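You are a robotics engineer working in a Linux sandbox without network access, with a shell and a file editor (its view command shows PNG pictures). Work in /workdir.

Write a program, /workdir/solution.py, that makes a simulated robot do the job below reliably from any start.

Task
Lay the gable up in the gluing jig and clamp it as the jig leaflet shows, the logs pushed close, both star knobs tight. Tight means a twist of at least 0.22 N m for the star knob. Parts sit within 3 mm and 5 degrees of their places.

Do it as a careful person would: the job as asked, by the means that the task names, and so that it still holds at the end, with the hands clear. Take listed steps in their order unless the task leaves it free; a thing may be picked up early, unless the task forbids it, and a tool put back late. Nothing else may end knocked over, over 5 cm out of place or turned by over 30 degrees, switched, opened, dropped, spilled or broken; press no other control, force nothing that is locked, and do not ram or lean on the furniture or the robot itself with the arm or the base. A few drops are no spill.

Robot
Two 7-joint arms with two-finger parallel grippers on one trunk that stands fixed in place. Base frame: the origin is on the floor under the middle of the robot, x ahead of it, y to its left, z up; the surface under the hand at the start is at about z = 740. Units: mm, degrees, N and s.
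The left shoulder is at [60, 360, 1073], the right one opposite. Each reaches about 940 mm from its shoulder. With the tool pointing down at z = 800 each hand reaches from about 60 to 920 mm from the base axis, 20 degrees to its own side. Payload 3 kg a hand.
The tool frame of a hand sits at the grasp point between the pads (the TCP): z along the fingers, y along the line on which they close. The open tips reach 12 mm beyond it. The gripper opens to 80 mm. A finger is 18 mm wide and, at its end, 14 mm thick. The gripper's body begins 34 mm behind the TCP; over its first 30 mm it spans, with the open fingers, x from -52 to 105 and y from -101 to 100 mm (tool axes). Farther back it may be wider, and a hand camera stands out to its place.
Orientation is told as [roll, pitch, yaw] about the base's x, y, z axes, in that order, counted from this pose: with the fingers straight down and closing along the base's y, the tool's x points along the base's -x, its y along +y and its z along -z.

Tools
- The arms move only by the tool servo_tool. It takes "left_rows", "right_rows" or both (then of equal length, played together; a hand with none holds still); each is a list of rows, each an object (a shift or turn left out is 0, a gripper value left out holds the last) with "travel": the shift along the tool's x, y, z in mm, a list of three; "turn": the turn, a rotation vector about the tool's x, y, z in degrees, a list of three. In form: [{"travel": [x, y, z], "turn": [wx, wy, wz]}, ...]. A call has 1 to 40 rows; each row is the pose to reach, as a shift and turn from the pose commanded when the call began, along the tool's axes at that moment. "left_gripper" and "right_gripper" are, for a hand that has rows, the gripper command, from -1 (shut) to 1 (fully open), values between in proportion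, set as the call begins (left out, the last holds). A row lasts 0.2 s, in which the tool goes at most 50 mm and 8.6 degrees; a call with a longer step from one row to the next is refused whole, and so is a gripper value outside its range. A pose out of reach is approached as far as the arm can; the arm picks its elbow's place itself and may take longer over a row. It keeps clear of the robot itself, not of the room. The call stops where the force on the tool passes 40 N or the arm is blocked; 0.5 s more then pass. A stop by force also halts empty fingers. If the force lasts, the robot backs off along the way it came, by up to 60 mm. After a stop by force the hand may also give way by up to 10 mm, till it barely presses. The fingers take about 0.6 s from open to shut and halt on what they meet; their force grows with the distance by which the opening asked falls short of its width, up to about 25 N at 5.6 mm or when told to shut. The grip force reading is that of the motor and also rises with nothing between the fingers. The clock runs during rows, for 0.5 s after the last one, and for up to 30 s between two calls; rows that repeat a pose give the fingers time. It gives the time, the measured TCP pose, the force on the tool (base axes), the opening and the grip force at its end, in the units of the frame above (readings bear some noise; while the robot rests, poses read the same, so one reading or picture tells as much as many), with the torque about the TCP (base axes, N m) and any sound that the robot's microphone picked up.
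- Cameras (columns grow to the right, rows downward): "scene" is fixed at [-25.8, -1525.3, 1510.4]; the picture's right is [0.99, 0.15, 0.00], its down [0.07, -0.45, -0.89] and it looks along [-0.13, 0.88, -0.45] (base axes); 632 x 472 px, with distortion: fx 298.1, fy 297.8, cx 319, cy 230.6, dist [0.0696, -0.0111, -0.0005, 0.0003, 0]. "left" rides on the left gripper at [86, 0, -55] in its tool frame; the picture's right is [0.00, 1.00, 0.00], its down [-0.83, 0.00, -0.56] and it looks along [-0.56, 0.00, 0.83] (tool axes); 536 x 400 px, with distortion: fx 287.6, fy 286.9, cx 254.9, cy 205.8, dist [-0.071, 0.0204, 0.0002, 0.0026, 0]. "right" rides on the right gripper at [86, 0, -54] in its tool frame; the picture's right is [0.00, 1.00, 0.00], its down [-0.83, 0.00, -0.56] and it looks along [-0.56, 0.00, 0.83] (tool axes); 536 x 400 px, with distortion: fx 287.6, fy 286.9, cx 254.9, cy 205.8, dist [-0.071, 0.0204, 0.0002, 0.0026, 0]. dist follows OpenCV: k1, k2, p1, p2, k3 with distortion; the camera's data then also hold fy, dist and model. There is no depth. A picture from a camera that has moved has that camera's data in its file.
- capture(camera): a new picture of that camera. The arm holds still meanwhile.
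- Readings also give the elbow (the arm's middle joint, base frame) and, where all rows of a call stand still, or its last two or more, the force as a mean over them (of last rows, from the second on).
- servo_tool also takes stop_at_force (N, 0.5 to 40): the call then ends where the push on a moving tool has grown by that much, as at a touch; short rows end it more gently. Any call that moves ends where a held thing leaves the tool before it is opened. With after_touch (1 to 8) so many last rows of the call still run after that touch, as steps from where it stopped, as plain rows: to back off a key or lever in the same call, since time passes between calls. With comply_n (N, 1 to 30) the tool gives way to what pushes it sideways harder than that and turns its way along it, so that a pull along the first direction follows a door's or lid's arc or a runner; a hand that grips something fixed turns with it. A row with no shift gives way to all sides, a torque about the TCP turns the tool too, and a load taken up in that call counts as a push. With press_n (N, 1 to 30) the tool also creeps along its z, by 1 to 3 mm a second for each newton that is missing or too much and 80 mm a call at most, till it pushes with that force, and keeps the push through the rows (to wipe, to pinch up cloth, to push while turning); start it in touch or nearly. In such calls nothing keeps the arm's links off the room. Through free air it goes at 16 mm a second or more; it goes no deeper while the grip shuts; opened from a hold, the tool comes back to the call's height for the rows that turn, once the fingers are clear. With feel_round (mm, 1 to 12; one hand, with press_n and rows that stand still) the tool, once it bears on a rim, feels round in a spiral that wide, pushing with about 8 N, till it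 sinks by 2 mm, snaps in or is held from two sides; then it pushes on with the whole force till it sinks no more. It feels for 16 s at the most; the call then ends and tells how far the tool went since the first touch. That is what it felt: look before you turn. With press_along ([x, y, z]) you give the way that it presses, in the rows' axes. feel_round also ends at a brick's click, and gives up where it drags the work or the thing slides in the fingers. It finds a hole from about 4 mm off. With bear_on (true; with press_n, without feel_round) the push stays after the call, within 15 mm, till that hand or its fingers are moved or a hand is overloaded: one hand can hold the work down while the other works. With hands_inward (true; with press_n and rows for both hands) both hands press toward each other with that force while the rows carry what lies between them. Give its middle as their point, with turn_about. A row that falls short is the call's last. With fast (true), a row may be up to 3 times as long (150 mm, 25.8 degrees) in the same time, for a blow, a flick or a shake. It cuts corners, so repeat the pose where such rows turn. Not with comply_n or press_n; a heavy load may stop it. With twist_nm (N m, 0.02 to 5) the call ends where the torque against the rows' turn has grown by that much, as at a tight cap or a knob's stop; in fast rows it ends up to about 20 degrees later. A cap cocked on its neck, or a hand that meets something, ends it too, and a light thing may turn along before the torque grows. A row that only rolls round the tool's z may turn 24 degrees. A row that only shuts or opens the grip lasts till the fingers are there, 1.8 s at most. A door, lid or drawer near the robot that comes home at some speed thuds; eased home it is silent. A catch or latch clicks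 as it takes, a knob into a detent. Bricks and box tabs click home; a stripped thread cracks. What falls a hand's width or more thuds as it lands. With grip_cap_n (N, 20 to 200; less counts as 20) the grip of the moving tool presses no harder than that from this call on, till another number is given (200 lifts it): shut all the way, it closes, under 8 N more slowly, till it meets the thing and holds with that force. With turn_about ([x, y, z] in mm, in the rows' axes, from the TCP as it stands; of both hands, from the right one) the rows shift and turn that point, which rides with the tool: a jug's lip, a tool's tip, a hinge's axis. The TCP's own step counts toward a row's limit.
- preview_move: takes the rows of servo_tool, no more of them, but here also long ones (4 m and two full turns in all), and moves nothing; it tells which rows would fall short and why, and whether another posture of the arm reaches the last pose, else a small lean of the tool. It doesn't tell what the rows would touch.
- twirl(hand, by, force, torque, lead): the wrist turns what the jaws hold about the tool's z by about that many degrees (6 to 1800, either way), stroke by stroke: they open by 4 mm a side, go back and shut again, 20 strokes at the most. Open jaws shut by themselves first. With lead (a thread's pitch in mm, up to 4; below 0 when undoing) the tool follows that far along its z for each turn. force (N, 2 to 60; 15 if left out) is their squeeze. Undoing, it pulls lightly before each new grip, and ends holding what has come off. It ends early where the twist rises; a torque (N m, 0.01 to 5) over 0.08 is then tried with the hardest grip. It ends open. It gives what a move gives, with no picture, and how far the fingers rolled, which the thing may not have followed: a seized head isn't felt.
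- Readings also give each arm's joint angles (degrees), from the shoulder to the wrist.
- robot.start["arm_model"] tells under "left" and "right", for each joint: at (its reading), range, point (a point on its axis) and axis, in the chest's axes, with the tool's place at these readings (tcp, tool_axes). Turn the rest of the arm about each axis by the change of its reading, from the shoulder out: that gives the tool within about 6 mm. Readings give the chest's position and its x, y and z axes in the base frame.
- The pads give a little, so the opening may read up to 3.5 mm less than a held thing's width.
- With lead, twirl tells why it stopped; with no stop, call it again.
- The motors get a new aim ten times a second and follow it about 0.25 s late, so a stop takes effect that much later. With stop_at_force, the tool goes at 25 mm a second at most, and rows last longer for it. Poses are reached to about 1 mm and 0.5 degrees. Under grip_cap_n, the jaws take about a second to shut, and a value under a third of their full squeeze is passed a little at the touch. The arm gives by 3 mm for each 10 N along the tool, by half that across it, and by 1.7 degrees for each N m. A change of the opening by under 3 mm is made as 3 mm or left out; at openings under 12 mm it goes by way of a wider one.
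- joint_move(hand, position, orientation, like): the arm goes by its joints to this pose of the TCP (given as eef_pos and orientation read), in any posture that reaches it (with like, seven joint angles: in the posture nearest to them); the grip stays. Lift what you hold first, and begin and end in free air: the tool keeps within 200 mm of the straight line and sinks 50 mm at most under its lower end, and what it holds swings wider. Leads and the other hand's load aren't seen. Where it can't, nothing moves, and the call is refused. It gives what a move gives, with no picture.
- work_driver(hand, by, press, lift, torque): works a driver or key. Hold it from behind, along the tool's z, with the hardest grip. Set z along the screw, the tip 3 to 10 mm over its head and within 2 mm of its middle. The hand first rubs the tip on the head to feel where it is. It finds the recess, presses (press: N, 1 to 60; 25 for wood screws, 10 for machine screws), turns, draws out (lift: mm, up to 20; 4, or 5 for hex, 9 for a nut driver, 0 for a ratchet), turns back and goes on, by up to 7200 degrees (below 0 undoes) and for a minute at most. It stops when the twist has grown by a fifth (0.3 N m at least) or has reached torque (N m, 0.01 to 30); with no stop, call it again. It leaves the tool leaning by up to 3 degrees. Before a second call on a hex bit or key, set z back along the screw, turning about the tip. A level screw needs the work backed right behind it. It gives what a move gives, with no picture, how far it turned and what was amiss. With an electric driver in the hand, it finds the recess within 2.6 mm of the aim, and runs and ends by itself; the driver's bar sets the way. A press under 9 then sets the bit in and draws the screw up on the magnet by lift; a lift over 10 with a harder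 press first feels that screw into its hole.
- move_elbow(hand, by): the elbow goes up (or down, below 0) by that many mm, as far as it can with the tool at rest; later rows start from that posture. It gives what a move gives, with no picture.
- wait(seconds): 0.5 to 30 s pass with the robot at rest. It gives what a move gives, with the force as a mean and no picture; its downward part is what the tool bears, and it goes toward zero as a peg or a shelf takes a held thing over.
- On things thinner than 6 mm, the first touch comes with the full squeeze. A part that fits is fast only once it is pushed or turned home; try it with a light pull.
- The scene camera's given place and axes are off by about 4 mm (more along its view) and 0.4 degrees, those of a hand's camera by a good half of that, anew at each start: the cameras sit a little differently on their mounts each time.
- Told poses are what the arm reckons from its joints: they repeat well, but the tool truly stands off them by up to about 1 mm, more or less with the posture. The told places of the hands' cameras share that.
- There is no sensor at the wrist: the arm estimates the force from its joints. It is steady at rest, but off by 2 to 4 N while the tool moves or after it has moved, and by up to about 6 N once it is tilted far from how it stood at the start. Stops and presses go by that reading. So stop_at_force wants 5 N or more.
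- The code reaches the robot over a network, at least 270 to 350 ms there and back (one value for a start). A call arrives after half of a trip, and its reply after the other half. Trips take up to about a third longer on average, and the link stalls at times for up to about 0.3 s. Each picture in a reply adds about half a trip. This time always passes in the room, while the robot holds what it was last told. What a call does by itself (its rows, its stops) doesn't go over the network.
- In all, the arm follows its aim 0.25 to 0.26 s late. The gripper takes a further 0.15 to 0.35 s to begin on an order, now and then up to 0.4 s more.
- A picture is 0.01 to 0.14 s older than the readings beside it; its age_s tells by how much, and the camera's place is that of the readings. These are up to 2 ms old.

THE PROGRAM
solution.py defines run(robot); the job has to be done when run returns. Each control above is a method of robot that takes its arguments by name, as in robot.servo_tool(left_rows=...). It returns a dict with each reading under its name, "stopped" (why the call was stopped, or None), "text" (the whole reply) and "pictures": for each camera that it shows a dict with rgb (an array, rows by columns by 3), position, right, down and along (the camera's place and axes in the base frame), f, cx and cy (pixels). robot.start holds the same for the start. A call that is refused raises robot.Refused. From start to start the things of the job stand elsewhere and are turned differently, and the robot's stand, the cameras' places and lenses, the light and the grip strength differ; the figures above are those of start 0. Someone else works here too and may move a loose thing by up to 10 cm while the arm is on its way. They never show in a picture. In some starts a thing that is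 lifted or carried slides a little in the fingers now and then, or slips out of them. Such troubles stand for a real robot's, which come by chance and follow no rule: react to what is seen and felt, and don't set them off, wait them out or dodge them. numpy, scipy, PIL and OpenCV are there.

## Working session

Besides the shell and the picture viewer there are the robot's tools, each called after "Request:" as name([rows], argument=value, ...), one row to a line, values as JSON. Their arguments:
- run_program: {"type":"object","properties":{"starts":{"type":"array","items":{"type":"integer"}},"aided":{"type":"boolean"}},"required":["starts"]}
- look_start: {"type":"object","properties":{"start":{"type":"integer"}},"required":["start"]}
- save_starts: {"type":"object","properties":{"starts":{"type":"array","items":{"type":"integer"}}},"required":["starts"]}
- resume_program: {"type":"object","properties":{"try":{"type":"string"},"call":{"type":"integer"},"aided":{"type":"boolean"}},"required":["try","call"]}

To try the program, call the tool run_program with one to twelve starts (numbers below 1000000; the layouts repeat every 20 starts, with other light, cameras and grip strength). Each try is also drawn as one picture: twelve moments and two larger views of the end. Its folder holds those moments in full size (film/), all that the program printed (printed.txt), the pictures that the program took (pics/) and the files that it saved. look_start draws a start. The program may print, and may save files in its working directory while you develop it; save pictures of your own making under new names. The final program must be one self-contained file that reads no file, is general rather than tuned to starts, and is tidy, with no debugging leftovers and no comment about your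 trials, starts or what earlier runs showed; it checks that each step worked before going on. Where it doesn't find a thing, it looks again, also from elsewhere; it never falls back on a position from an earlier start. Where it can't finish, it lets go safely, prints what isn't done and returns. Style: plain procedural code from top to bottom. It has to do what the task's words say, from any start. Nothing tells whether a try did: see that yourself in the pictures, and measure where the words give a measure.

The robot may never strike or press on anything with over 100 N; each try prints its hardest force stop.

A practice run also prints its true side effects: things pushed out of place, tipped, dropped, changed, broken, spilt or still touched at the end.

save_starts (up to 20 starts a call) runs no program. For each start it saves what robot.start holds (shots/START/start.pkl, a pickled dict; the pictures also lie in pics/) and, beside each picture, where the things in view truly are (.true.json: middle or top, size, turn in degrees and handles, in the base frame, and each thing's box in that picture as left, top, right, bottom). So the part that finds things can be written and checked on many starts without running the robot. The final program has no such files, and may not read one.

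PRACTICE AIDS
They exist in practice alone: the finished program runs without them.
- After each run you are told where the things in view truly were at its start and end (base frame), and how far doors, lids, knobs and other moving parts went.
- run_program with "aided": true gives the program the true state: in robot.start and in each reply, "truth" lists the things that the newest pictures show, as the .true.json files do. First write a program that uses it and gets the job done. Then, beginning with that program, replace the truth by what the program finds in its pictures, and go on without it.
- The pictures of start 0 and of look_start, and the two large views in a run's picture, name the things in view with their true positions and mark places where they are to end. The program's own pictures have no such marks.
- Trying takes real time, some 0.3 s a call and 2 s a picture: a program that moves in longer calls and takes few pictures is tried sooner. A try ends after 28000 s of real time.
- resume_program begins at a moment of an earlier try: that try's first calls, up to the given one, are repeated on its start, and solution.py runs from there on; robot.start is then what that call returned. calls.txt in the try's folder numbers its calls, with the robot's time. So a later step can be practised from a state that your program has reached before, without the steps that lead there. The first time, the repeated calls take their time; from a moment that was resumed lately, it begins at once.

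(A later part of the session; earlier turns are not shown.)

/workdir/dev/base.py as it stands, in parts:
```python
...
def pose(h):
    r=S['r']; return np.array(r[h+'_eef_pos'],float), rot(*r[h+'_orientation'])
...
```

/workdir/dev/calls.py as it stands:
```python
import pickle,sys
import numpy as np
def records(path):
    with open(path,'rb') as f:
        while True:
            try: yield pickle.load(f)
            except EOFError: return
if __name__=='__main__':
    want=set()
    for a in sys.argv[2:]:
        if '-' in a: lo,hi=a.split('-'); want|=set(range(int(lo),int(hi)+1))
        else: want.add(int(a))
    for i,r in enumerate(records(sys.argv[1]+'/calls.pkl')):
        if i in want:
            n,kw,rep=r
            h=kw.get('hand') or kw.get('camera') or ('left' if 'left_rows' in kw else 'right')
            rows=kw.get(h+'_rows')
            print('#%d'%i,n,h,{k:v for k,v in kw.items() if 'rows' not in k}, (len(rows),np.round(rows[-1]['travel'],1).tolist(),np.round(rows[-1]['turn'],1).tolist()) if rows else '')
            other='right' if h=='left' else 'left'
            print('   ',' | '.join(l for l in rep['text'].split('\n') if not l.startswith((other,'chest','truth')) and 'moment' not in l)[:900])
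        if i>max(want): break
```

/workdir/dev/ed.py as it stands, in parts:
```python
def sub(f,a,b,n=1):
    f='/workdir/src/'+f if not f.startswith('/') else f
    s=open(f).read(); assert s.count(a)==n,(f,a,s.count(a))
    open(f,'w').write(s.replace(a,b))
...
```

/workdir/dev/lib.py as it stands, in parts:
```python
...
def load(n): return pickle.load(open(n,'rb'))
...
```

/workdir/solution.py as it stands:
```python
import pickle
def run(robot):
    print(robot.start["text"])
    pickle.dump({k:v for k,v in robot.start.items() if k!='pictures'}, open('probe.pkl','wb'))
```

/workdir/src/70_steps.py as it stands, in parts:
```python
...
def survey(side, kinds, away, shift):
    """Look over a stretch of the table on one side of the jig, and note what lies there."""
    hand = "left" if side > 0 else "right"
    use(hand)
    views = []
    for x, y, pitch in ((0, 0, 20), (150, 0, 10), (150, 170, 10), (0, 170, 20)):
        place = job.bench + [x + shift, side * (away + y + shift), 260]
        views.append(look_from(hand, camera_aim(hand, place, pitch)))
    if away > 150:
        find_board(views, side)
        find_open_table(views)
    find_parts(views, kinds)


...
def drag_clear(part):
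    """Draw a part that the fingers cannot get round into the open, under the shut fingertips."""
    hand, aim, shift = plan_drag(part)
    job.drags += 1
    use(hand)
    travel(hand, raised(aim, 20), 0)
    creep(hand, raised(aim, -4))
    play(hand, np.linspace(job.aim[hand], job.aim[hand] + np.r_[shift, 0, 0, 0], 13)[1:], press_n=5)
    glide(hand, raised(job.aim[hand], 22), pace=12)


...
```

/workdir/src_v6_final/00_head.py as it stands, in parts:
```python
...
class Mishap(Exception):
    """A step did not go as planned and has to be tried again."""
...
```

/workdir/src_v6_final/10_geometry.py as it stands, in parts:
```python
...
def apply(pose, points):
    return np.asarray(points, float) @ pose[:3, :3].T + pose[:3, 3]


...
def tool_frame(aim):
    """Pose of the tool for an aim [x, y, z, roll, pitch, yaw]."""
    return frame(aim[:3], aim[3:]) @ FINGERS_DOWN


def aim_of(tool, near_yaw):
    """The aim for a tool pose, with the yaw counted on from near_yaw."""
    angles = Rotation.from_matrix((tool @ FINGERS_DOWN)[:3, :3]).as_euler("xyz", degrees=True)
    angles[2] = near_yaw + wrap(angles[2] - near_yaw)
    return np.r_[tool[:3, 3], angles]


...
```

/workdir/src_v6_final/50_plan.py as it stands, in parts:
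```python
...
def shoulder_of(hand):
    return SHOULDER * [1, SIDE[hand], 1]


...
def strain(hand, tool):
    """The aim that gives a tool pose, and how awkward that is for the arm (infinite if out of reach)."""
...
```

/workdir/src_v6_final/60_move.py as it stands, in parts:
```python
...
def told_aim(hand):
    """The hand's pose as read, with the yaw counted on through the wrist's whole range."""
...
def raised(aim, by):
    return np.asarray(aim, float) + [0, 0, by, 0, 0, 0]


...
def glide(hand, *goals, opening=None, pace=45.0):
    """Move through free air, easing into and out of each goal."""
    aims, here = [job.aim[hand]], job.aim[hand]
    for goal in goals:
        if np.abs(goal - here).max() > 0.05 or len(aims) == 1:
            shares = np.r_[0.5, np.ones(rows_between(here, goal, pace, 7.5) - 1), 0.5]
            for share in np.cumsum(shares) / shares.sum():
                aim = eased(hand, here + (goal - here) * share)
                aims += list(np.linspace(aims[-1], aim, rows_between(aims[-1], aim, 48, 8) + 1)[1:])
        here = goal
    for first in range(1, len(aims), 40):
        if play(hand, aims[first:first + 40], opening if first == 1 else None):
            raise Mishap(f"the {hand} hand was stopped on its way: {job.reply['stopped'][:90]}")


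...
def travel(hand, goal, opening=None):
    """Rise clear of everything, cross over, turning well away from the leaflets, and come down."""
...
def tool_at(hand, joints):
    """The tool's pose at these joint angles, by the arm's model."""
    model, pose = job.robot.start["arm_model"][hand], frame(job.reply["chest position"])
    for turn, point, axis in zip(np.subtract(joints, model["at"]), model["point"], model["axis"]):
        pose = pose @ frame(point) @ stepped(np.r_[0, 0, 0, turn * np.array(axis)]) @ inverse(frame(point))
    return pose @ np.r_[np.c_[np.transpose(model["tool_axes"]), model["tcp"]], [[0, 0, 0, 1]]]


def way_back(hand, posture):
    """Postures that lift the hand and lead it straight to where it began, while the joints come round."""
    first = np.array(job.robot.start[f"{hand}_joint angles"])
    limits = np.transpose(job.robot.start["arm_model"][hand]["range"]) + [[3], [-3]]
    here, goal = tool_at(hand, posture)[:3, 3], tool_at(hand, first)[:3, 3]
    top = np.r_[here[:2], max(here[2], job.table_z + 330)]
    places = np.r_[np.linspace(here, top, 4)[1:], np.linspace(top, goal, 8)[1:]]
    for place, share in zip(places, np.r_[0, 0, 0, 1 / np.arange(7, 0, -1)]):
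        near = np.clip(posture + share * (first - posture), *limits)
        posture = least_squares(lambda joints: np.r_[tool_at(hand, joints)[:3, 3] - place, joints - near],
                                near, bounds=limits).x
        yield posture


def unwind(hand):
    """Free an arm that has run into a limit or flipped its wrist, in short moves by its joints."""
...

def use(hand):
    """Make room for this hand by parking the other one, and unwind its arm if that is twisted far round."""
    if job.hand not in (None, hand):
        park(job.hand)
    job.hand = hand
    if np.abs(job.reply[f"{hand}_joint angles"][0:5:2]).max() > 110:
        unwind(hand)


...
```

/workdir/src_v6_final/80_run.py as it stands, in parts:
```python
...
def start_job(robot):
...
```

```bash
cd /workdir; cp dev/final_v8.py solution.py; cat dev/lib.py; ls runs | wc -l; ls runs/*/calls.pkl | wc -l; grep -l "other arm" runs/*/printed.txt runs/*/trace.txt
```

```text
import glob,pickle,sys,os
import numpy as np, cv2
for _f in sorted(glob.glob('/workdir/src/[0-8]*.py')):
    exec(compile(open(_f).read(),_f,'exec'))
if 'job' not in globals(): job=SimpleNamespace()
job.mount={'left':np.eye(4),'right':np.eye(4)}; job.poor_searches=int(os.environ.get('POOR',0))
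def tint(*a): return np.median(tints(*a))
def load(n): return pickle.load(open(n,'rb'))
def save(n,im): cv2.imwrite(n,np.ascontiguousarray(np.asarray(im)[:,:,::-1]))
def gam(im,g=0.6): return (255*(np.clip(im,0,255)/255.)**g).astype(np.uint8)
def V(path,hand=None):
    p=load(path); hand=hand or ('right' if 'right' in os.path.basename(path) else 'left')
    v=make_view(p,hand,tool_frame(p['tool']),p['width']); v['truth']=p.get('truth'); v['name']=path; return v
def draw(view,items,scale=2,crop=None,others=(),g=0.6):
    im=cv2.resize(gam(view['image'],g),None,fx=scale,fy=scale,interpolation=cv2.INTER_CUBIC)
    for kind,pose in items:
        idx=visible_edges(view,kind,pose,others)
        for u in project(view,apply(pose,SHAPES[kind]['points'][idx])):
            u=(u+.5)*scale-.5; cv2.circle(im,(int(round(u[0])),int(round(u[1]))),0 if scale<3 else 1,(0,255,0),-1)
    if crop:
        u=(project(view,items[0][1][:3,3])+.5)*scale-.5; im=cv2.getRectSubPix(im,crop,(float(round(u[0])),float(round(u[1]))))
    return im[::-1,::-1].copy()
def six(p): return np.round(np.r_[p[:3,3],Rotation.from_matrix(p[:3,:3]).as_euler('xyz',degrees=True)],2)
np.set_printoptions(suppress=True,linewidth=200)
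sys.path.insert(0,'/workdir/dev')
from calls import records
def run_views(run,upto=10**9):
    """call number -> view, for the captures of a run (with the truth that came with them)."""
    out={}
    for i,r in enumerate(records(run+'/calls.pkl')):
        if i>upto: break
        if i==0: job.reply=r; continue
        n,kw,rep=r
        if n=='capture':
            h=kw['camera']; v=make_view(rep['pictures'][h],h,tool_frame(told_aim(h)),opening_of(h)); v['truth']=rep.get('truth'); v['name']=(run,i); out[i]=v
        elif 'left_eef_pos' in rep: job.reply=rep
    return out
def run_state(run):
    import re
    job.jig_level={}
    for l in open(run+'/trace.txt'):
        m=re.search(r' cal (\w+) (\[.*?\]) (\[.*?\])',l)
        if m:
            j,mt=eval(m[2]),eval(m[3]); job.mount[m[1]]=frame(mt[:3],mt[3:]); job.jig=frame(j[:3],j[3:]); job.jig_level[m[1]]=j[2]
    job.table_z=np.mean(list(job.jig_level.values()))-21
    job.bench=np.r_[job.jig[:2,3]-[150,0],job.table_z]
    job.boards, job.pegs, job.loose, job.placed = {}, [], [], {}
    job.failed_grasps, job.doubted, job.drags, job.no_leaflet = [], [], 0, np.zeros(1520,bool)
def run_setup(run,upto=10**9):
    vs=run_views(run,upto); run_state(run); job.jig_tint={}
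    for h in SIDE:
        n=[int(l.split('#')[1].split()[0]) for l in open(run+'/trace.txt') if ' cal '+h in l][0]
        cal=[v for i,v in sorted(vs.items()) if v['hand']==h and i<=n][-4:]
        job.jig_tint[h]=tint(cal,'jig',job.jig,[.9,.9,0])
    return vs
KINDS=LOGS[::-1]+CLAMP_PARTS
def load_set(f):
    d=load(f)
    for v in d['views']: v['image']=v['image'].astype(np.float32)
    job.mount=d['mount']; job.jig=d['jig']; job.table_z=d['table_z']; job.jig_tint=d['tint']
    job.bench=np.r_[job.jig[:2,3]-[150,0],job.table_z]
    job.boards,job.pegs,job.loose,job.placed,job.doubted,job.failed_grasps={},[],[],{},[],[]
    parts=[]; job.drags, job.no_leaflet = 0, np.zeros(1520,bool)
    for t in d['truth']:
        k=[k for k in KINDS if all(w in t['name'] for w in k.split())]
        if not k or 'size' not in t: continue
        k=k[0]; c=np.array(t['centre'],float)
        st=[s for s,(n,p) in enumerate(STEPS) if n==k and np.linalg.norm((job.jig@p)[:3,3]-c)<4]
        if st: job.placed[st[0]]=STEPS[st[0]][1]; continue
        n=0
        for v in d['views']:
            if in_picture(v,project(v,c),15) and not any(hidden_by(pl,c[None],camera_of(v)[:3,3])[0] for pl in v['fingers']): n+=1
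        parts.append(SimpleNamespace(kind=k,centre=c,yaw=t['yaw'],tilt=t['tilt'],nviews=n))
    return d['views'],parts
def prep(f):
    f=f if '/' in f else 'dev/set/%s.pkl'%f
    views,parts=load_set(f)
    side=1 if views[0]['hand']=='left' else -1
    off=np.mean([v['camera'][1,3] for v in views])-job.jig[1,3]
    far=abs(off)>150
    for s in (1,-1): job.boards[s]=SimpleNamespace(kind='board',pose=frame((job.jig[0,3]-20,job.jig[1,3]+305*s,job.table_z+9)))
    find_open_table(views)
    stress=os.path.basename(f)[:3] not in ('008','009','010','015')
    if stress:
        # logs of earlier steps that are out of view count as placed
        later=[s for s in job.placed]+[4 for q in parts if q.kind in CLAMP_PARTS and abs(q.centre[1]-job.jig[1,3])<140]
        n=int(os.path.basename(f)[:-4].split('_')[-1])
        done=done_at('runs/'+os.path.basename(f)[:12],n)
        job.placed={s:STEPS[s][1] for s in range(done)}
    kinds=LOGS[::-1] if side>0 else CLAMP_PARTS
    want=STEPS[len(job.placed)][0] if stress else None
    if want: kinds=(kinds if far else ())+(want,)*(not far or want not in kinds)
    elif not far: kinds=tuple({q.kind for q in parts if abs(q.centre[1]-job.jig[1,3])<170}) or ('peak log',)
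    return views,parts,kinds,off
import json
def pic_views(run,numbers,opening=80):
    """views from a final-build run's pictures; the tool's pose is derived from the camera's."""
    s=load(glob.glob('/workdir/shots/*/start.pkl')[0]); out={}
    for n in numbers:
        f=glob.glob(f'{run}/pics/{n:03d}_*.png')[0]; h='left' if 'left' in f else 'right'
        p=json.load(open(f[:-3]+'json')); p['rgb']=cv2.imread(f)[:,:,::-1]
        ref=make_view(s['pictures'][h],h,np.eye(4),80)['camera']; t=tool_frame(np.r_[s[h+'_eef_pos'],s[h+'_orientation']])
        cam=make_view(p,h,np.eye(4),80)['camera']
        out[n]=make_view(p,h,cam@inverse(ref)@t,opening); out[n]['name']=(run,n)
    return out
def pic_numbers(run): return sorted(int(os.path.basename(f).split('_')[0]) for f in glob.glob(run+'/pics/*.png') if not os.path.basename(f).startswith('000'))
def pic_setup(run,J):
    ns=pic_numbers(run); vs=pic_views(run,ns[:14]); job.jig=frame((*J,761)); job.jig_level={}; job.jig_tint={}
    for h in ('right','left'):
        cal=[v for n,v in vs.items() if v['hand']==h]; cal=cal[1:5] if h=='right' else cal[:4]
        job.mount[h]=np.eye(4)
        pose=fit(cal,'jig',job.jig,[3,3,1,.1,.1,2],spans=(12,12,8,8,6,6,4,4,2.5,2.5,1.5,1.5),mount_slack=[2,2,5,.4,.4,.4])
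        job.jig=pose; job.jig_level[h]=pose[2,3]; job.jig_tint[h]=tint(cal,'jig',pose,[.9,.9,0])
    job.table_z=np.mean(list(job.jig_level.values()))-21; job.bench=np.r_[job.jig[:2,3]-[150,0],job.table_z]
    job.boards, job.pegs, job.loose, job.placed = {}, [], [], {}
    job.failed_grasps, job.doubted, job.drags, job.no_leaflet = [], [], 0, np.zeros(1520,bool)

def done_at(run,call):
    done=0; armed=False
    for l in open(run+'/trace.txt'):
        if int(l.split('#')[1].split()[0])>call or done==12: break
        if ' TOOK ' in l: armed=STEPS[done][0] in LOGS
        if 'MISHAP' in l or 'ASIDE' in l: armed=False
        if 'thread True' in l: armed=True
        if armed and ' CHECK '+STEPS[done][0] in l: done+=1; armed=False
    return min(done,11)
194
105
runs/014_start125/printed.txt
runs/046_start348/printed.txt
runs/047_start348/printed.txt
runs/010_start125/trace.txt
```

```bash
cd /workdir; grep -h "other arm" runs/014_start125/printed.txt runs/010_start125/trace.txt | cut -c1-260; cat > dev/t_cross.py <<'E'
exec(open('dev/lib.py').read())
import multiprocessing as mp
def one(f):
    out=[]
    try:
        for i,r in enumerate(records(f)):
            rep=r if i==0 else r[2]
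            if 'left_eef_pos' not in rep: continue
            t=rep.get('text','')
            note=[l for l in t.split('\n') if 'leant' in l or 'other arm' in l or 'blocked' in l]
            for h in SIDE:
                tool=tool_frame(np.r_[rep[h+'_eef_pos'],rep[h+'_orientation']])
                w=apply(tool,WRIST_PLACE); d=np.linalg.norm((w-shoulder_of(h)*[1,-1,1])[:2])
                out.append((f.split('/')[1],i,h,d,rep[h+'_eef_pos'],rep[h+'_orientation'],rep[h+'_joint angles'],rep[h+'_elbow'],note))
    except Exception as e: print(f,e)
    return out
with mp.Pool(8) as p: R=sum(p.map(one,sorted(glob.glob('runs/*/calls.pkl'))),[])
pickle.dump(R,open('/tmp/cross.pkl','wb'))
E
time python dev/t_cross.py; python - <<'E'
import pickle,numpy as np
R=pickle.load(open('/tmp/cross.pkl','rb'))
print(len(R))
best={}
for r in R:
    k=(r[0],r[2])
    if k not in best or r[3]<best[k][3]: best[k]=r
for r in sorted(best.values(),key=lambda r:r[3])[:25]: print(r[0],r[1],r[2],round(r[3]),*r[4:])
print()
seen=set()
for r in R:
    if r[8] and (r[0],r[1]) not in seen: seen.add((r[0],r[1])); print(r[0],r[1],r[8])
E
```

```text
left hand would fall short: row 17, 18, 19, 20, 21, 22, 23, 24, 25 (row 17: the arm would meet the other arm; short by 4.0 mm and 113.0 degrees; another posture of the arm reaches the last pose)
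 332 #138    SHORT ['left hand out of reach, approached as far as the arm can: row 8 (row 8: the arm would meet the other arm; short by 12.0 mm and 6.0 degrees)']
 381 #155    SHORT ['left hand out of reach, approached as far as the arm can: row 7 (row 7: the arm would meet the other arm; short by 6.0 mm and 3.0 degrees)']
 384 #156    SHORT ['left hand out of reach, approached as far as the arm can: row 5 (row 5: the arm would meet the other arm; short by 13.0 mm and 0.0 degrees)']
 430 #172    SHORT ['left hand out of reach, approached as far as the arm can: row 8 (row 8: the arm would meet the other arm; short by 12.0 mm and 7.0 degrees)']
 433 #173    SHORT ['left hand out of reach, approached as far as the arm can: row 5 (row 5: the arm would meet the other arm; short by 26.0 mm and 0.0 degrees)']
 615 #257    SHORT ['left hand out of reach, approached as far as the arm can: row 19 (row 19: the arm would meet the other arm; short by 3.0 mm and 7.0 degrees)']
 664 #274    SHORT ['left hand out of reach, approached as far as the arm can: row 20 (row 20: the arm would meet the other arm; short by 1.0 mm and 4.0 degrees)']
 671 #275    SHORT ['left hand out of reach, approached as far as the arm can: row 6 (row 6: the arm would meet the other arm; short by 22.0 mm and 0.0 degrees)']
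 715 #291    SHORT ['left hand out of reach, approached as far as the arm can: row 24 (row 24: the arm would meet the other arm; short by 2.0 mm and 4.0 degrees)']
 722 #292    SHORT ['left hand out of reach, approached as far as the arm can: row 4 (row 4: the arm would meet the other arm; short by 21.0 mm and 0.0 degrees)']
 908 #376    SHORT ['left hand out of reach, approached as far as the arm can: row 21 (row 21: the arm would meet the other arm; short by 3.0 mm and 8.0 degrees)']
 914 #377    SHORT ['left hand out of reach, approached as far as the arm can: row 1 (row 1: the arm would meet the other arm; short by 21.0 mm and 0.0 degrees)']
46962
010_start125 377 left 168 [287.6, -267.2, 845.7] [10.8, 20.0, -117.6] [42.8, 50.4, 41.7, 89.4, -56.6, 71.2, -14.5] [230.1, 128.1, 1227.0] ['left hand out of reach, approached as far as the arm can: row 1 (row 1: the arm would meet the other arm; short by 21.0 mm and 0.0 degrees)']
035_start265 143 left 237 [288.5, -287.8, 760.1] [-9.1, -1.4, 17.6] [56.4, 48.8, 14.5, 98.6, -25.5, 26.5, 104.8] [203.0, 107.0, 1220.9] []
023_start185 174 left 237 [288.8, -286.8, 762.7] [-11.0, -0.9, 21.8] [63.1, 47.0, 7.3, 100.8, -16.2, 22.1, 103.7] [181.1, 99.0, 1228.9] []
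031_start245 155 left 238 [289.3, -286.6, 762.5] [-9.4, -1.5, 18.1] [60.2, 47.6, 10.4, 99.5, -19.9, 25.0, 102.0] [190.0, 103.0, 1226.0] []
015_start145 153 left 238 [290.2, -287.2, 760.0] [-6.4, -1.8, 12.8] [52.8, 50.2, 18.9, 96.3, -29.1, 31.5, 101.4] [216.1, 111.1, 1215.2] []
042_start285 143 left 240 [289.6, -286.7, 760.0] [-11.6, 0.0, 24.7] [100.1, 53.7, -30.6, 98.3, 47.5, 28.6, 66.3] [48.9, 60.9, 1203.0] []
042_start288 166 left 241 [303.6, -408.5, 811.9] [0.1, -12.0, -86.7] [53.4, 66.4, 30.4, 62.4, -32.4, 47.0, -2.0] [216.0, 80.0, 1133.8] []
042_start293 38 right 241 [328.8, 237.1, 807.4] [-15.5, -5.6, 66.2] [-79.4, -45.4, 145.9, 106.0, 14.0, 31.7, -1.4] [55.0, -83.1, 1246.0] []
026_start213 38 right 246 [330.0, 237.0, 806.2] [-14.5, -5.5, 66.2] [-81.4, -44.7, 147.8, 106.0, 13.2, 31.5, -1.5] [63.0, -84.8, 1248.9] []
023_start193 34 right 248 [331.3, 237.4, 807.6] [-14.1, -5.3, 66.0] [-80.2, -45.4, 146.2, 105.5, 16.1, 32.4, -3.6] [59.0, -83.0, 1246.1] []
025_start208 79 right 250 [311.2, 357.7, 809.8] [-0.3, 0.1, 65.7] [47.3, 65.6, 38.5, 65.4, -40.4, 61.8, 21.7] [236.0, -94.0, 1145.0] []
010_start128 73 right 251 [312.8, 357.1, 787.8] [-0.4, -0.1, 65.6] [49.4, 66.4, 34.4, 64.9, -37.6, 59.0, 20.6] [230.9, -89.0, 1137.0] []
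023_start188 94 right 252 [312.3, 358.5, 788.7] [-0.2, 0.1, 65.6] [48.0, 67.9, 37.5, 64.0, -40.6, 60.5, 21.5] [235.2, -91.1, 1131.0] []
010_start133 34 right 253 [331.7, 236.5, 808.2] [-12.9, -5.6, 66.0] [-80.7, -44.8, 146.7, 106.0, 17.6, 31.9, -5.2] [61.0, -85.0, 1249.0] []
035_start273 38 right 256 [332.4, 236.7, 808.4] [-12.3, -4.9, 66.3] [-80.8, -45.1, 146.4, 105.3, 19.0, 33.1, -6.9] [60.8, -84.1, 1247.0] []
035_start268 74 right 256 [316.4, 372.0, 790.5] [0.0, -0.2, 66.0] [51.1, 70.3, 35.8, 57.3, -38.5, 62.5, 18.8] [223.0, -81.0, 1115.9] []
042_start288 72 right 258 [317.9, 371.3, 811.8] [0.0, 0.1, 65.6] [50.7, 68.2, 36.1, 58.0, -37.5, 64.1, 18.9] [223.9, -82.8, 1129.1] []
031_start248 76 right 259 [319.2, 370.9, 764.9] [-0.1, -0.1, 65.6] [52.6, 72.5, 33.1, 55.5, -36.7, 60.6, 18.1] [220.0, -76.9, 1101.9] []
027_start233 38 right 263 [333.9, 235.8, 808.0] [-10.9, -5.6, 66.1] [-80.6, -45.1, 146.1, 105.8, 22.1, 32.4, -9.3] [61.0, -84.0, 1246.9] []
015_start145 70 right 263 [320.3, 318.8, 789.4] [0.2, -0.1, -49.1] [-75.2, -69.3, 127.4, 76.6, 57.4, 61.8, 92.7] [43.1, -39.8, 1138.0] []
010_start125 68 right 263 [321.0, 319.3, 812.9] [0.1, -0.3, -49.3] [-74.8, -66.9, 126.8, 77.3, 55.4, 63.1, 93.5] [42.9, -43.0, 1150.9] []
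023_start185 84 right 264 [319.3, 318.7, 812.0] [-0.2, 0.2, -49.1] [-72.7, -69.9, 122.2, 77.0, 60.9, 66.0, 91.5] [33.9, -41.0, 1140.2] []
037_start319 238 left 265 [323.6, -334.7, 812.3] [-0.2, -0.1, -66.6] [74.9, 53.9, -7.9, 74.9, 8.4, 51.6, -1.6] [150.1, 70.1, 1193.1] []
027_start239 265 left 267 [326.1, -334.8, 786.3] [0.2, 0.0, -66.3] [74.6, 57.0, -7.7, 73.4, 8.1, 50.1, -1.1] [153.0, 65.1, 1176.9] []
042_start299 240 left 267 [327.5, -334.4, 787.9] [0.4, -0.2, -65.9] [74.5, 56.7, -7.6, 73.7, 7.8, 49.9, -0.7] [153.0, 65.0, 1177.9] []

010_start125 138 ['left hand out of reach, approached as far as the arm can: row 8 (row 8: the arm would meet the other arm; short by 12.0 mm and 6.0 degrees)']
010_start125 155 ['left hand out of reach, approached as far as the arm can: row 7 (row 7: the arm would meet the other arm; short by 6.0 mm and 3.0 degrees)']
010_start125 156 ['left hand out of reach, approached as far as the arm can: row 5 (row 5: the arm would meet the other arm; short by 13.0 mm and 0.0 degrees)']
010_start125 172 ['left hand out of reach, approached as far as the arm can: row 8 (row 8: the arm would meet the other arm; short by 12.0 mm and 7.0 degrees)']
010_start125 173 ['left hand out of reach, approached as far as the arm can: row 5 (row 5: the arm would meet the other arm; short by 26.0 mm and 0.0 degrees)']
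010_start125 257 ['left hand out of reach, approached as far as the arm can: row 19 (row 19: the arm would meet the other arm; short by 3.0 mm and 7.0 degrees)']
010_start125 274 ['left hand out of reach, approached as far as the arm can: row 20 (row 20: the arm would meet the other arm; short by 1.0 mm and 4.0 degrees)']
010_start125 275 ['left hand out of reach, approached as far as the arm can: row 6 (row 6: the arm would meet the other arm; short by 22.0 mm and 0.0 degrees)']
010_start125 291 ['left hand out of reach, approached as far as the arm can: row 24 (row 24: the arm would meet the other arm; short by 2.0 mm and 4.0 degrees)']
010_start125 292 ['left hand out of reach, approached as far as the arm can: row 4 (row 4: the arm would meet the other arm; short by 21.0 mm and 0.0 degrees)']
010_start125 376 ['left hand out of reach, approached as far as the arm can: row 21 (row 21: the arm would meet the other arm; short by 3.0 mm and 8.0 degrees)']
010_start125 377 ['left hand out of reach, approached as far as the arm can: row 1 (row 1: the arm would meet the other arm; short by 21.0 mm and 0.0 degrees)']
real	0m11.946s
user	0m4.007s
sys	0m2.613s
```

```bash
cd /workdir; python - <<'E'
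import pickle,numpy as np
R=pickle.load(open('/tmp/cross.pkl','rb'))
def show(run,h,a,b):
    print(run)
    for r in R:
        if r[0]==run and r[2]==h and a<=r[1]<=b: print('  ',r[1],round(r[3]),*r[4:8])
show('042_start288','right',69,74); show('042_start293','right',33,38); show('023_start185','right',80,85); show('035_start268','right',69,74)
show('042_start288','left',163,166); show('042_start285','left',139,143)
# parked postures
import collections
for h in ('left','right'):
    P=np.array([r[6]+r[7] for r in R if r[2]==h and abs(abs(r[4][1])-760)<5 and r[0]>'023'])
    u=np.unique(np.round(P/8)*8,axis=0); print(h,len(P),len(u)); print(np.percentile(P,[0,5,50,95,100],axis=0).round())
E
python - <<'E'
import pickle,glob
s=pickle.load(open(sorted(glob.glob('/workdir/shots/*/start.pkl'))[0],'rb'))
for h in ('left','right'):
    print(h); [print('  ',k,v) for k,v in s['arm_model'][h].items()]
E
```

```text
042_start288
   69 1164 [378.9, -760.1, 1099.6] [0.1, -0.2, -20.0] [-63.5, -7.6, 11.5, 122.9, 1.8, 64.4, -32.8] [92.0, -387.1, 1396.9]
   71 1164 [378.8, -760.1, 1099.7] [0.1, -0.2, -20.0] [-63.4, -7.6, 11.5, 122.9, 1.8, 64.4, -32.8] [92.0, -387.1, 1396.9]
   72 258 [317.9, 371.3, 811.8] [0.0, 0.1, 65.6] [50.7, 68.2, 36.1, 58.0, -37.5, 64.1, 18.9] [223.9, -82.8, 1129.1]
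   74 259 [318.8, 371.2, 789.6] [0.0, 0.1, 65.5] [51.3, 70.4, 35.3, 56.8, -37.7, 62.8, 18.7] [222.8, -80.0, 1116.2]
042_start293
   33 1166 [380.1, -759.9, 1099.3] [0.3, 0.2, -19.9] [-63.2, -7.3, 11.3, 122.5, 1.7, 64.9, -32.7] [93.1, -389.1, 1397.0]
   34 392 [363.7, 167.3, 850.5] [0.1, 10.3, 0.0] [-77.8, -43.5, 130.5, 106.7, 49.0, 59.4, 27.8] [66.9, -96.0, 1265.0]
   36 345 [362.7, 296.5, 850.4] [0.0, 10.1, 0.0] [-86.9, -59.4, 134.8, 74.4, 50.4, 70.9, 40.4] [102.1, -56.0, 1183.9]
   38 241 [328.8, 237.1, 807.4] [-15.5, -5.6, 66.2] [-79.4, -45.4, 145.9, 106.0, 14.0, 31.7, -1.4] [55.0, -83.1, 1246.0]
023_start185
   80 1166 [379.8, -760.6, 1098.6] [0.1, 0.3, -20.1] [-60.8, -7.1, 9.0, 122.4, 1.1, 64.9, -32.2] [92.1, -390.0, 1397.1]
   81 1166 [379.7, -760.5, 1098.7] [0.1, 0.3, -20.1] [-60.8, -7.1, 9.0, 122.4, 1.1, 64.9, -32.2] [92.1, -390.0, 1397.1]
   83 1166 [379.8, -760.7, 1098.6] [0.1, 0.3, -20.1] [-60.7, -7.1, 9.0, 122.4, 1.1, 64.9, -32.2] [92.1, -390.0, 1397.1]
   84 264 [319.3, 318.7, 812.0] [-0.2, 0.2, -49.1] [-72.7, -69.9, 122.2, 77.0, 60.9, 66.0, 91.5] [33.9, -41.0, 1140.2]
035_start268
   69 1164 [380.1, -760.0, 1100.1] [-0.2, -0.1, -20.1] [-71.2, -7.8, 19.1, 122.8, 2.7, 64.5, -33.4] [97.0, -384.1, 1397.0]
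   71 1164 [380.2, -759.8, 1100.1] [-0.2, -0.1, -20.1] [-71.2, -7.8, 19.1, 122.8, 2.7, 64.5, -33.4] [97.0, -384.1, 1397.0]
   72 256 [316.4, 372.8, 812.2] [0.0, -0.2, 66.0] [50.5, 68.3, 36.7, 58.1, -38.2, 63.9, 18.9] [224.0, -83.2, 1129.1]
   74 256 [316.4, 372.0, 790.5] [0.0, -0.2, 66.0] [51.1, 70.3, 35.8, 57.3, -38.5, 62.5, 18.8] [223.0, -81.0, 1115.9]
042_start288
   163 1164 [380.6, 759.5, 1101.5] [0.2, -0.1, 20.1] [34.6, -37.1, -72.8, 120.3, -36.7, 75.5, -3.6] [-36.3, 522.0, 1340.1]
   165 1164 [380.6, 759.5, 1101.5] [0.2, -0.1, 20.1] [34.6, -37.0, -72.8, 120.3, -36.7, 75.4, -3.6] [-36.3, 522.0, 1340.1]
   166 241 [303.6, -408.5, 811.9] [0.1, -12.0, -86.7] [53.4, 66.4, 30.4, 62.4, -32.4, 47.0, -2.0] [216.0, 80.0, 1133.8]
042_start285
   140 242 [286.5, -278.3, 805.9] [-11.4, 0.4, 25.2] [103.5, 47.6, -34.4, 102.8, 45.9, 31.3, 67.4] [40.0, 77.0, 1236.1]
   142 240 [287.2, -282.0, 784.5] [-11.6, 0.0, 24.7] [102.0, 50.3, -32.6, 101.1, 46.6, 29.7, 66.6] [43.0, 69.0, 1221.0]
   143 240 [289.6, -286.7, 760.0] [-11.6, 0.0, 24.7] [100.1, 53.7, -30.6, 98.3, 47.5, 28.6, 66.3] [48.9, 60.9, 1203.0]
left 9789 158
[[-150.  -66. -140.  117.  -58.   64.  -74.  -71.  287. 1227.]
 [ -64.  -32.  -72.  121.  -32.   65.  -34.  -21.  383. 1355.]
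 [  -5.  -10.  -44.  122.   -8.   65.  -25.   57.  417. 1394.]
 [  32.   -7.   12.  123.    4.   73.   -8.  102.  502. 1397.]
 [  87.   11.   73.  123.   60.   96.   10.  339.  610. 1397.]]
right 7690 110
[[-1.430e+02 -8.300e+01 -7.300e+01  1.150e+02 -7.100e+01  6.400e+01
  -4.000e+01 -6.700e+01 -6.560e+02  1.150e+03]
 [-8.000e+01 -1.000e+01 -4.000e+01  1.220e+02 -7.000e+00  6.400e+01
  -3.400e+01  5.900e+01 -4.170e+02  1.395e+03]
 [-5.800e+01 -7.000e+00  6.000e+00  1.230e+02  1.000e+00  6.500e+01
  -3.200e+01  8.900e+01 -3.900e+02  1.397e+03]
 [-9.000e+00 -7.000e+00  2.800e+01  1.230e+02  3.000e+00  6.500e+01
  -2.600e+01  9.800e+01 -3.830e+02  1.397e+03]
 [ 5.500e+01  7.200e+01  1.120e+02  1.230e+02  1.000e+01  1.100e+02
   1.700e+01  1.270e+02 -3.620e+02  1.397e+03]]
left
   at [5.15, 2.89, 1.42, 125.4, -0.11, 51.8, 6.7]
   range [[-164.0, 164.0], [-99.0, 99.0], [-164.0, 164.0], [6.0, 174.0], [-164.0, 164.0], [-33.0, 179.0], [-209.0, 119.0]]
   point [[60.0, 360.0, 0.0], [60.0, 360.0, 0.0], [75.9, 358.6, 315.6], [157.7, 349.1, 311.4], [507.9, 308.6, 138.2], [507.9, 308.6, 138.2], [595.2, 298.5, 31.1]]
   axis [[0.0, 0.0, -1.0], [0.0898, 0.996, 0.0], [-0.0502, 0.0045, -0.9987], [0.1144, 0.9934, -0.0013], [-0.7796, 0.0905, 0.6196], [0.1155, 0.9933, 0.0002], [0.0015, -0.0004, 1.0]]
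   slides [False, False, False, False, False, False, False]
   tcp [595.0, 298.5, -68.9]
   tool_axes [[-1.0, -0.0011, 0.0015], [-0.0011, 1.0, 0.0004], [-0.0015, 0.0004, -1.0]]
right
   at [15.89, 7.34, 5.42, 116.61, -0.82, 56.07, 21.72]
   range [[-164.0, 164.0], [-99.0, 99.0], [-164.0, 164.0], [6.0, 174.0], [-164.0, 164.0], [-33.0, 179.0], [-209.0, 119.0]]
   point [[60.0, -360.0, 0.0], [60.0, -360.0, 0.0], [98.8, -348.9, 313.4], [175.0, -319.1, 302.9], [514.2, -185.2, 157.1], [514.2, -185.2, 157.1], [596.0, -152.6, 50.2]]
   axis [[0.0, 0.0, 1.0], [-0.2738, 0.9618, 0.0], [0.1228, 0.035, 0.9918], [-0.3627, 0.9318, 0.0121], [0.7709, 0.3073, -0.5579], [-0.3702, 0.929, 0.0001], [0.0002, 0.0002, -1.0]]
   slides [False, False, False, False, False, False, False]
   tcp [596.0, -152.6, -49.8]
   tool_axes [[-1.0, -0.0002, -0.0002], [-0.0002, 1.0, 0.0002], [0.0002, 0.0002, -1.0]]
```

```bash
cd /workdir; cat dev/build.py; cat > dev/x_blk.py <<'E'

def _j(tag):
    r=job.reply; h='right'
    print(tag,round(r['t']),r[h+'_eef_pos'],r[h+'_orientation'],r[h+'_joint angles'],r[h+'_elbow'],r['stopped'],[l for l in r['text'].split('\n') if 'leant' in l or 'reach' in l])
def run(robot):
    start_job(robot); job.hand='right'; job.bench=np.array([320.,-30,740]); _j('start')
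    hand='right'
    for posture in way_back(hand, job.reply[f"{hand}_joint angles"]):
        aim = aim_of(tool_at(hand, posture), 0).tolist()
        try:
            job.reply = job.robot.joint_move(hand=hand, position=aim[:3], orientation=aim[3:], like=posture.tolist()); _j('  jm')
        except robot.Refused as e: print('refused',e)
    job.aim[hand]=told_aim(hand)
E
python dev/build.py final dev/x_blk.py; tail -5 solution.py
```

```text
import glob,sys
s='\n\n'.join(open(f).read().rstrip('\n')+'\n' for f in sorted(glob.glob('/workdir/src/*.py')))
if 'final' not in sys.argv: s+=open('/workdir/dev/debug.py').read()
for a in sys.argv[1:]:
    if a.endswith('.py'): s+='\n'+open(a).read()
compile(s,'solution.py','exec'); open('/workdir/solution.py','w').write(s); print(s.count('\n'),'lines')
1621 lines
        aim = aim_of(tool_at(hand, posture), 0).tolist()
        try:
            job.reply = job.robot.joint_move(hand=hand, position=aim[:3], orientation=aim[3:], like=posture.tolist()); _j('  jm')
        except robot.Refused as e: print('refused',e)
    job.aim[hand]=told_aim(hand)
```

Request:
resume_program(try="runs/046_start348", call=72)

```text
start 348: the program ran to its end; ended at 176 s after 10 calls; force stops 0; side effects: none; picture: runs/048_start348/film.png
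truly, at the start (base frame, mm): eaves mitered log middle [475.0, 271.0, 756.0], turned -90.0 degrees; upper mitered log middle [540.0, 263.0, 756.0], turned -90.0 degrees; peak mitered log middle [410.0, 279.0, 756.0], turned -90.0 degrees; heel spacer middle [416.0, -351.0, 756.0], turned -92.0 degrees; clamping bar middle [303.0, -405.0, 755.0], turned -87.0 degrees; thick washer middle [449.0, -243.0, 758.0], turned -92.0 degrees; heel spacer middle [553.0, -343.0, 756.0], turned 68.0 degrees; clamping bar middle [477.0, -447.0, 755.0], turned 146.0 degrees; thick washer middle [447.0, -313.0, 758.0], turned -92.0 degrees; star knob middle [537.0, -263.0, 759.0], turned 161.0 degrees; star knob middle [493.0, -326.0, 759.0], turned -86.0 degrees; gable stock board middle [450.0, 275.0, 744.0], turned -90.0 degrees; gluing jig middle [470.0, -30.0, 771.0], turned -90.0 degrees; clamp board middle [426.0, -332.0, 751.0], turned -92.0 degrees; jig leaflet middle [725.0, 71.0, 873.0], turned -90.0 degrees; bed leaflet middle [739.0, -450.0, 873.0], turned -90.0 degrees
truly, at the end (base frame, mm): eaves mitered log middle [475.0, 271.0, 756.0], turned -90.0 degrees; lower mitered log middle [308.0, 348.0, 756.0], turned -114.0 degrees; upper mitered log middle [449.0, -30.0, 768.0], turned -90.0 degrees; peak mitered log middle [469.0, -30.0, 768.0], turned -90.0 degrees; heel spacer middle [416.0, -351.0, 756.0], turned -92.0 degrees; clamping bar middle [303.0, -405.0, 755.0], turned -87.0 degrees; heel spacer middle [553.0, -343.0, 756.0], turned 68.0 degrees; clamping bar middle [477.0, -447.0, 755.0], turned 146.0 degrees; star knob middle [537.0, -263.0, 759.0], turned 161.0 degrees; star knob middle [493.0, -326.0, 759.0], turned -86.0 degrees; gable stock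 board middle [450.0, 275.0, 744.0], turned -90.0 degrees; gluing jig middle [470.0, -30.0, 771.0], turned -90.0 degrees
start 165 [317.9, 353.9, 842.5] [-0.8, 1.3, 64.7] [-89.1, -61.0, 146.4, 65.3, 32.0, 63.8, -7.8] [100.9, -50.0, 1166.1] stopped in row 30 (right hand): the arm was blocked (forearm on the other arm); the commanded pose is now the measured one ['the right forearm leant on something, up to 12 N']
  jm 166 [317.8, 356.1, 917.2] [0.7, 0.0, 64.7] [-87.7, -54.8, 143.7, 66.1, 32.1, 68.5, -8.3] [97.0, -62.1, 1201.0] None []
  jm 168 [318.1, 355.3, 992.9] [2.8, -2.5, 64.4] [-86.4, -48.8, 141.0, 66.6, 32.7, 71.9, -8.7] [94.0, -76.8, 1233.0] None []
  jm 169 [317.4, 355.5, 1068.6] [4.3, -6.6, 64.3] [-84.7, -43.6, 138.1, 66.0, 33.1, 74.0, -8.8] [90.9, -93.9, 1259.9] None []
  jm 171 [317.9, 354.5, 1036.6] [3.9, -4.7, 64.4] [-84.9, -45.9, 138.3, 66.6, 34.0, 73.5, -9.3] [91.1, -87.1, 1249.0] None []
  jm 172 [318.0, 354.8, 1004.9] [3.0, -3.2, 64.4] [-84.8, -48.5, 138.4, 66.8, 34.5, 72.6, -9.5] [90.0, -79.0, 1235.9] None []
  jm 173 [317.8, 353.8, 972.0] [2.4, -1.4, 64.4] [-85.1, -51.3, 138.7, 66.7, 35.3, 72.1, -9.7] [89.8, -71.0, 1221.9] None []
  jm 174 [318.9, 354.4, 939.8] [1.6, -0.4, 64.5] [-86.5, -53.4, 141.2, 66.5, 34.0, 70.2, -9.1] [94.1, -65.1, 1210.0] None []
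  jm 176 [317.3, 354.4, 906.8] [0.6, 0.4, 64.4] [-86.3, -56.3, 141.3, 66.4, 34.7, 68.6, -9.0] [92.0, -59.0, 1193.8] None []
refused it found no way there; nothing moved
refused it found no way there; nothing moved
```

```bash
cd /workdir; cp -r src src_v8; python - <<'E'
exec(open('dev/ed.py').read())
sub('60_move.py','''    first = np.array(job.robot.start[f"{hand}_joint angles"])
    limits = np.transpose(job.robot.start["arm_model"][hand]["range"]) + [[3], [-3]]
''','''    model = job.robot.start["arm_model"][hand]
    first, limits = np.array(model["at"]), np.transpose(model["range"]) + [[3], [-3]]
''')
E
cat > dev/x_blk.py <<'E'

def _j(tag,h='right'):
    r=job.reply
    print(tag,round(r['t']),r[h+'_eef_pos'],r[h+'_orientation'],r[h+'_joint angles'],r[h+'_elbow'],r['stopped'],[l for l in r['text'].split('\n') if 'leant' in l or 'reach' in l])
def run(robot):
    start_job(robot); job.hand='right'; job.bench=np.array([320.,-30,740]); _j('start'); print(robot.start['arm_model']['right']['at'])
    robot.start['arm_model']['right']
    for goal in ([318,371,812,0,0,65.6],[329,237,807,-15,-5.6,66],[319,319,812,0,0,-49],[295,360,812,0,0,160]):
        unwind('right'); _j('unwound')
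        try:
            travel('right',np.array(goal,float),50); _j('  there')
            glide('right',raised(np.array(goal,float),-20)); _j('  down')
            travel('right',np.array([430,-30,845,0,0,90.])); _j('  jig')
        except Mishap as e: _j('  MISHAP '+str(e))
E
python dev/build.py final dev/x_blk.py
```

```text
1622 lines
```

Request:
resume_program(try="runs/046_start348", call=72)

```text
start 348: the program ran to its end; ended at 258 s after 52 calls; force stops 0; side effects: none; picture: runs/049_start348/film.png
truly, at the start (base frame, mm): eaves mitered log middle [475.0, 271.0, 756.0], turned -90.0 degrees; upper mitered log middle [540.0, 263.0, 756.0], turned -90.0 degrees; peak mitered log middle [410.0, 279.0, 756.0], turned -90.0 degrees; heel spacer middle [416.0, -351.0, 756.0], turned -92.0 degrees; clamping bar middle [303.0, -405.0, 755.0], turned -87.0 degrees; thick washer middle [449.0, -243.0, 758.0], turned -92.0 degrees; heel spacer middle [553.0, -343.0, 756.0], turned 68.0 degrees; clamping bar middle [477.0, -447.0, 755.0], turned 146.0 degrees; thick washer middle [447.0, -313.0, 758.0], turned -92.0 degrees; star knob middle [537.0, -263.0, 759.0], turned 161.0 degrees; star knob middle [493.0, -326.0, 759.0], turned -86.0 degrees; gable stock board middle [450.0, 275.0, 744.0], turned -90.0 degrees; gluing jig middle [470.0, -30.0, 771.0], turned -90.0 degrees; clamp board middle [426.0, -332.0, 751.0], turned -92.0 degrees; jig leaflet middle [725.0, 71.0, 873.0], turned -90.0 degrees; bed leaflet middle [739.0, -450.0, 873.0], turned -90.0 degrees
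truly, at the end (base frame, mm): eaves mitered log middle [475.0, 271.0, 756.0], turned -90.0 degrees; lower mitered log middle [308.0, 348.0, 756.0], turned -114.0 degrees; upper mitered log middle [449.0, -30.0, 768.0], turned -90.0 degrees; peak mitered log middle [469.0, -30.0, 768.0], turned -90.0 degrees; heel spacer middle [416.0, -351.0, 756.0], turned -92.0 degrees; clamping bar middle [303.0, -405.0, 755.0], turned -87.0 degrees; heel spacer middle [553.0, -343.0, 756.0], turned 68.0 degrees; clamping bar middle [477.0, -447.0, 755.0], turned 146.0 degrees; star knob middle [537.0, -263.0, 759.0], turned 161.0 degrees; star knob middle [493.0, -326.0, 759.0], turned -86.0 degrees; gluing jig middle [470.0, -30.0, 771.0], turned -90.0 degrees; jig leaflet middle [725.0, 71.0, 873.0], turned -90.0 degrees; clamp board middle [426.0, -332.0, 751.0], turned -92.0 degrees; gable stock board middle [450.0, 275.0, 744.0], turned -90.0 degrees
start 165 [317.9, 353.9, 842.5] [-0.8, 1.3, 64.7] [-89.1, -61.0, 146.4, 65.3, 32.0, 63.8, -7.8] [100.9, -50.0, 1166.1] stopped in row 30 (right hand): the arm was blocked (forearm on the other arm); the commanded pose is now the measured one ['the right forearm leant on something, up to 12 N']
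[16.46, -9.42, 5.66, 132.17, 1.12, 57.18, 21.43]
unwound 181 [509.3, -176.0, 1052.3] [0.1, 0.1, -0.1] [16.5, -9.3, 5.6, 132.1, 1.2, 57.3, 21.4] [86.0, -343.9, 1398.0] None []
  there 186 [317.3, 370.2, 811.6] [0.0, 0.0, 65.8] [58.0, 63.6, 21.4, 60.0, -22.2, 60.1, 13.7] [202.1, -75.0, 1144.9] None []
  down 187 [317.2, 370.0, 791.1] [0.0, 0.0, 65.7] [58.4, 65.8, 20.9, 58.9, -22.4, 58.8, 13.7] [201.8, -71.9, 1132.0] None []
  jig 190 [429.3, -30.1, 845.4] [-0.2, 0.0, 90.2] [11.1, 17.0, 28.7, 138.0, -17.7, 28.0, -35.7] [210.9, -289.9, 1353.9] None []
unwound 203 [509.6, -175.8, 1052.3] [0.1, 0.0, -0.1] [15.1, -9.4, 6.9, 132.1, 1.4, 57.2, 21.3] [85.9, -343.1, 1398.0] None []
  there 207 [328.1, 236.1, 806.7] [-15.0, -5.5, 66.0] [50.1, 40.7, 19.1, 103.7, -44.9, 40.2, 34.7] [209.1, -138.9, 1262.0] None []
  down 208 [328.6, 236.3, 786.3] [-14.9, -5.5, 66.0] [50.9, 43.1, 18.0, 102.7, -46.1, 38.9, 35.8] [212.0, -132.0, 1250.0] None []
  jig 211 [429.2, -30.5, 845.2] [-0.1, 0.1, 90.2] [4.6, 18.3, 34.7, 137.7, -22.0, 28.9, -32.7] [219.1, -300.0, 1352.0] None []
unwound 223 [509.9, -175.2, 1052.1] [0.1, -0.1, -0.2] [13.3, -9.4, 8.7, 132.1, 1.8, 57.0, 21.1] [85.0, -340.9, 1398.0] None []
  there 228 [317.3, 317.1, 811.7] [-0.2, -0.2, -48.8] [73.4, 50.3, -5.3, 81.4, 5.3, 48.8, 115.3] [152.0, -79.0, 1212.1] None []
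  down 229 [316.4, 317.7, 792.0] [-0.1, 0.1, -48.7] [75.7, 52.5, -8.2, 80.9, 9.1, 47.2, 113.2] [146.2, -72.0, 1200.0] None []
  jig 234 [429.8, -29.8, 845.8] [-0.1, 0.2, 89.9] [28.4, 15.1, 12.5, 138.2, -7.5, 27.3, -42.8] [192.1, -267.9, 1357.2] None []
unwound 246 [509.8, -175.5, 1052.3] [0.2, 0.1, -0.2] [14.6, -9.3, 7.4, 132.1, 1.7, 57.2, 21.2] [85.8, -341.9, 1398.0] None []
  there 253 [293.5, 358.6, 809.8] [0.2, 0.1, 160.1] [53.7, 61.0, 28.0, 68.3, -29.2, 57.7, -75.2] [213.2, -86.0, 1163.0] None []
  down 254 [293.3, 358.1, 790.2] [0.2, 0.1, 160.1] [54.1, 62.9, 27.4, 67.5, -29.6, 56.4, -75.1] [213.9, -83.0, 1152.0] None []
  jig 257 [429.4, -30.8, 844.7] [0.1, -0.1, 90.3] [20.6, 15.8, 19.7, 138.3, -11.3, 27.2, -40.6] [200.9, -276.9, 1355.9] None []
```

```bash
cd /workdir; python - <<'E'
exec(open('dev/ed.py').read())
sub('60_move.py','''def use(hand):
    """Make room for this hand by parking the other one, and unwind its arm if that is twisted far round."""
''','''def use(hand, y=0.0):
    """Make room for this hand by parking the other one, and unwind its arm if that is twisted far round.

    It is also unwound to work at a y on the other side, or its elbow might swing in over the chest."""
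''')
sub('60_move.py','''[0:5:2]).max() > 110:''','''[0:5:2]).max() > 110 or y * SIDE[hand] < -150:''')
sub('70_steps.py','''    job.drags += 1
    use(hand)''','''    job.drags += 1
    use(hand, aim[1])''')
sub('70_steps.py','''else "right"
    use(hand)
    try:''','''else "right"
    use(hand, part.pose[1, 3])
    try:''')
sub('60_move.py','''            raise Mishap(f"the {hand} hand was stopped on its way: {job.reply['stopped'][:90]}")''',
'''            kind = Shortfall if "blocked" in job.reply["stopped"] else Mishap
            raise kind(f"the {hand} hand was stopped on its way: {job.reply['stopped'][:90]}")''')
E
cat > dev/x_blk.py <<'E'

def _j(tag,h):
    r=job.reply
    print(tag,round(r['t']),r[h+'_eef_pos'],r[h+'_orientation'],r[h+'_joint angles'],r[h+'_elbow'],r['stopped'],[l for l in r['text'].split('\n') if 'leant' in l or 'reach' in l])
def run(robot):
    start_job(robot); job.hand='right'; job.bench=np.array([320.,-30,740])
    for h in ('right','left'):
      s=-SIDE[h]
      for goal in ([262,360,812,0,0,-60],[262,360,812,0,0,190],[235,260,812,0,0,-60],[235,260,812,0,0,120],[300,400,812,0,-12,87],[290,300,812,10,15,-90]):
        goal=np.array(goal,float)*[1,s,1,s,1,s]
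        if h=='left': goal[5]=goal[5]
        print(h,goal,strain(h,tool_frame(goal))[1].__round__(2))
        use(h,goal[1])
        try:
            travel(h,goal,50); _j('  there',h)
            glide(h,raised(goal,-25)); _j('  down',h)
            travel(h,np.array([430,-30,845,0,0,90.*s])); _j('  jig',h)
        except Mishap as e: _j('  MISHAP '+str(e),h)
E
python dev/build.py final dev/x_blk.py; grep -h "blocked" runs/*/trace.txt | cut -c1-260 | head
```

```text
1629 lines
```

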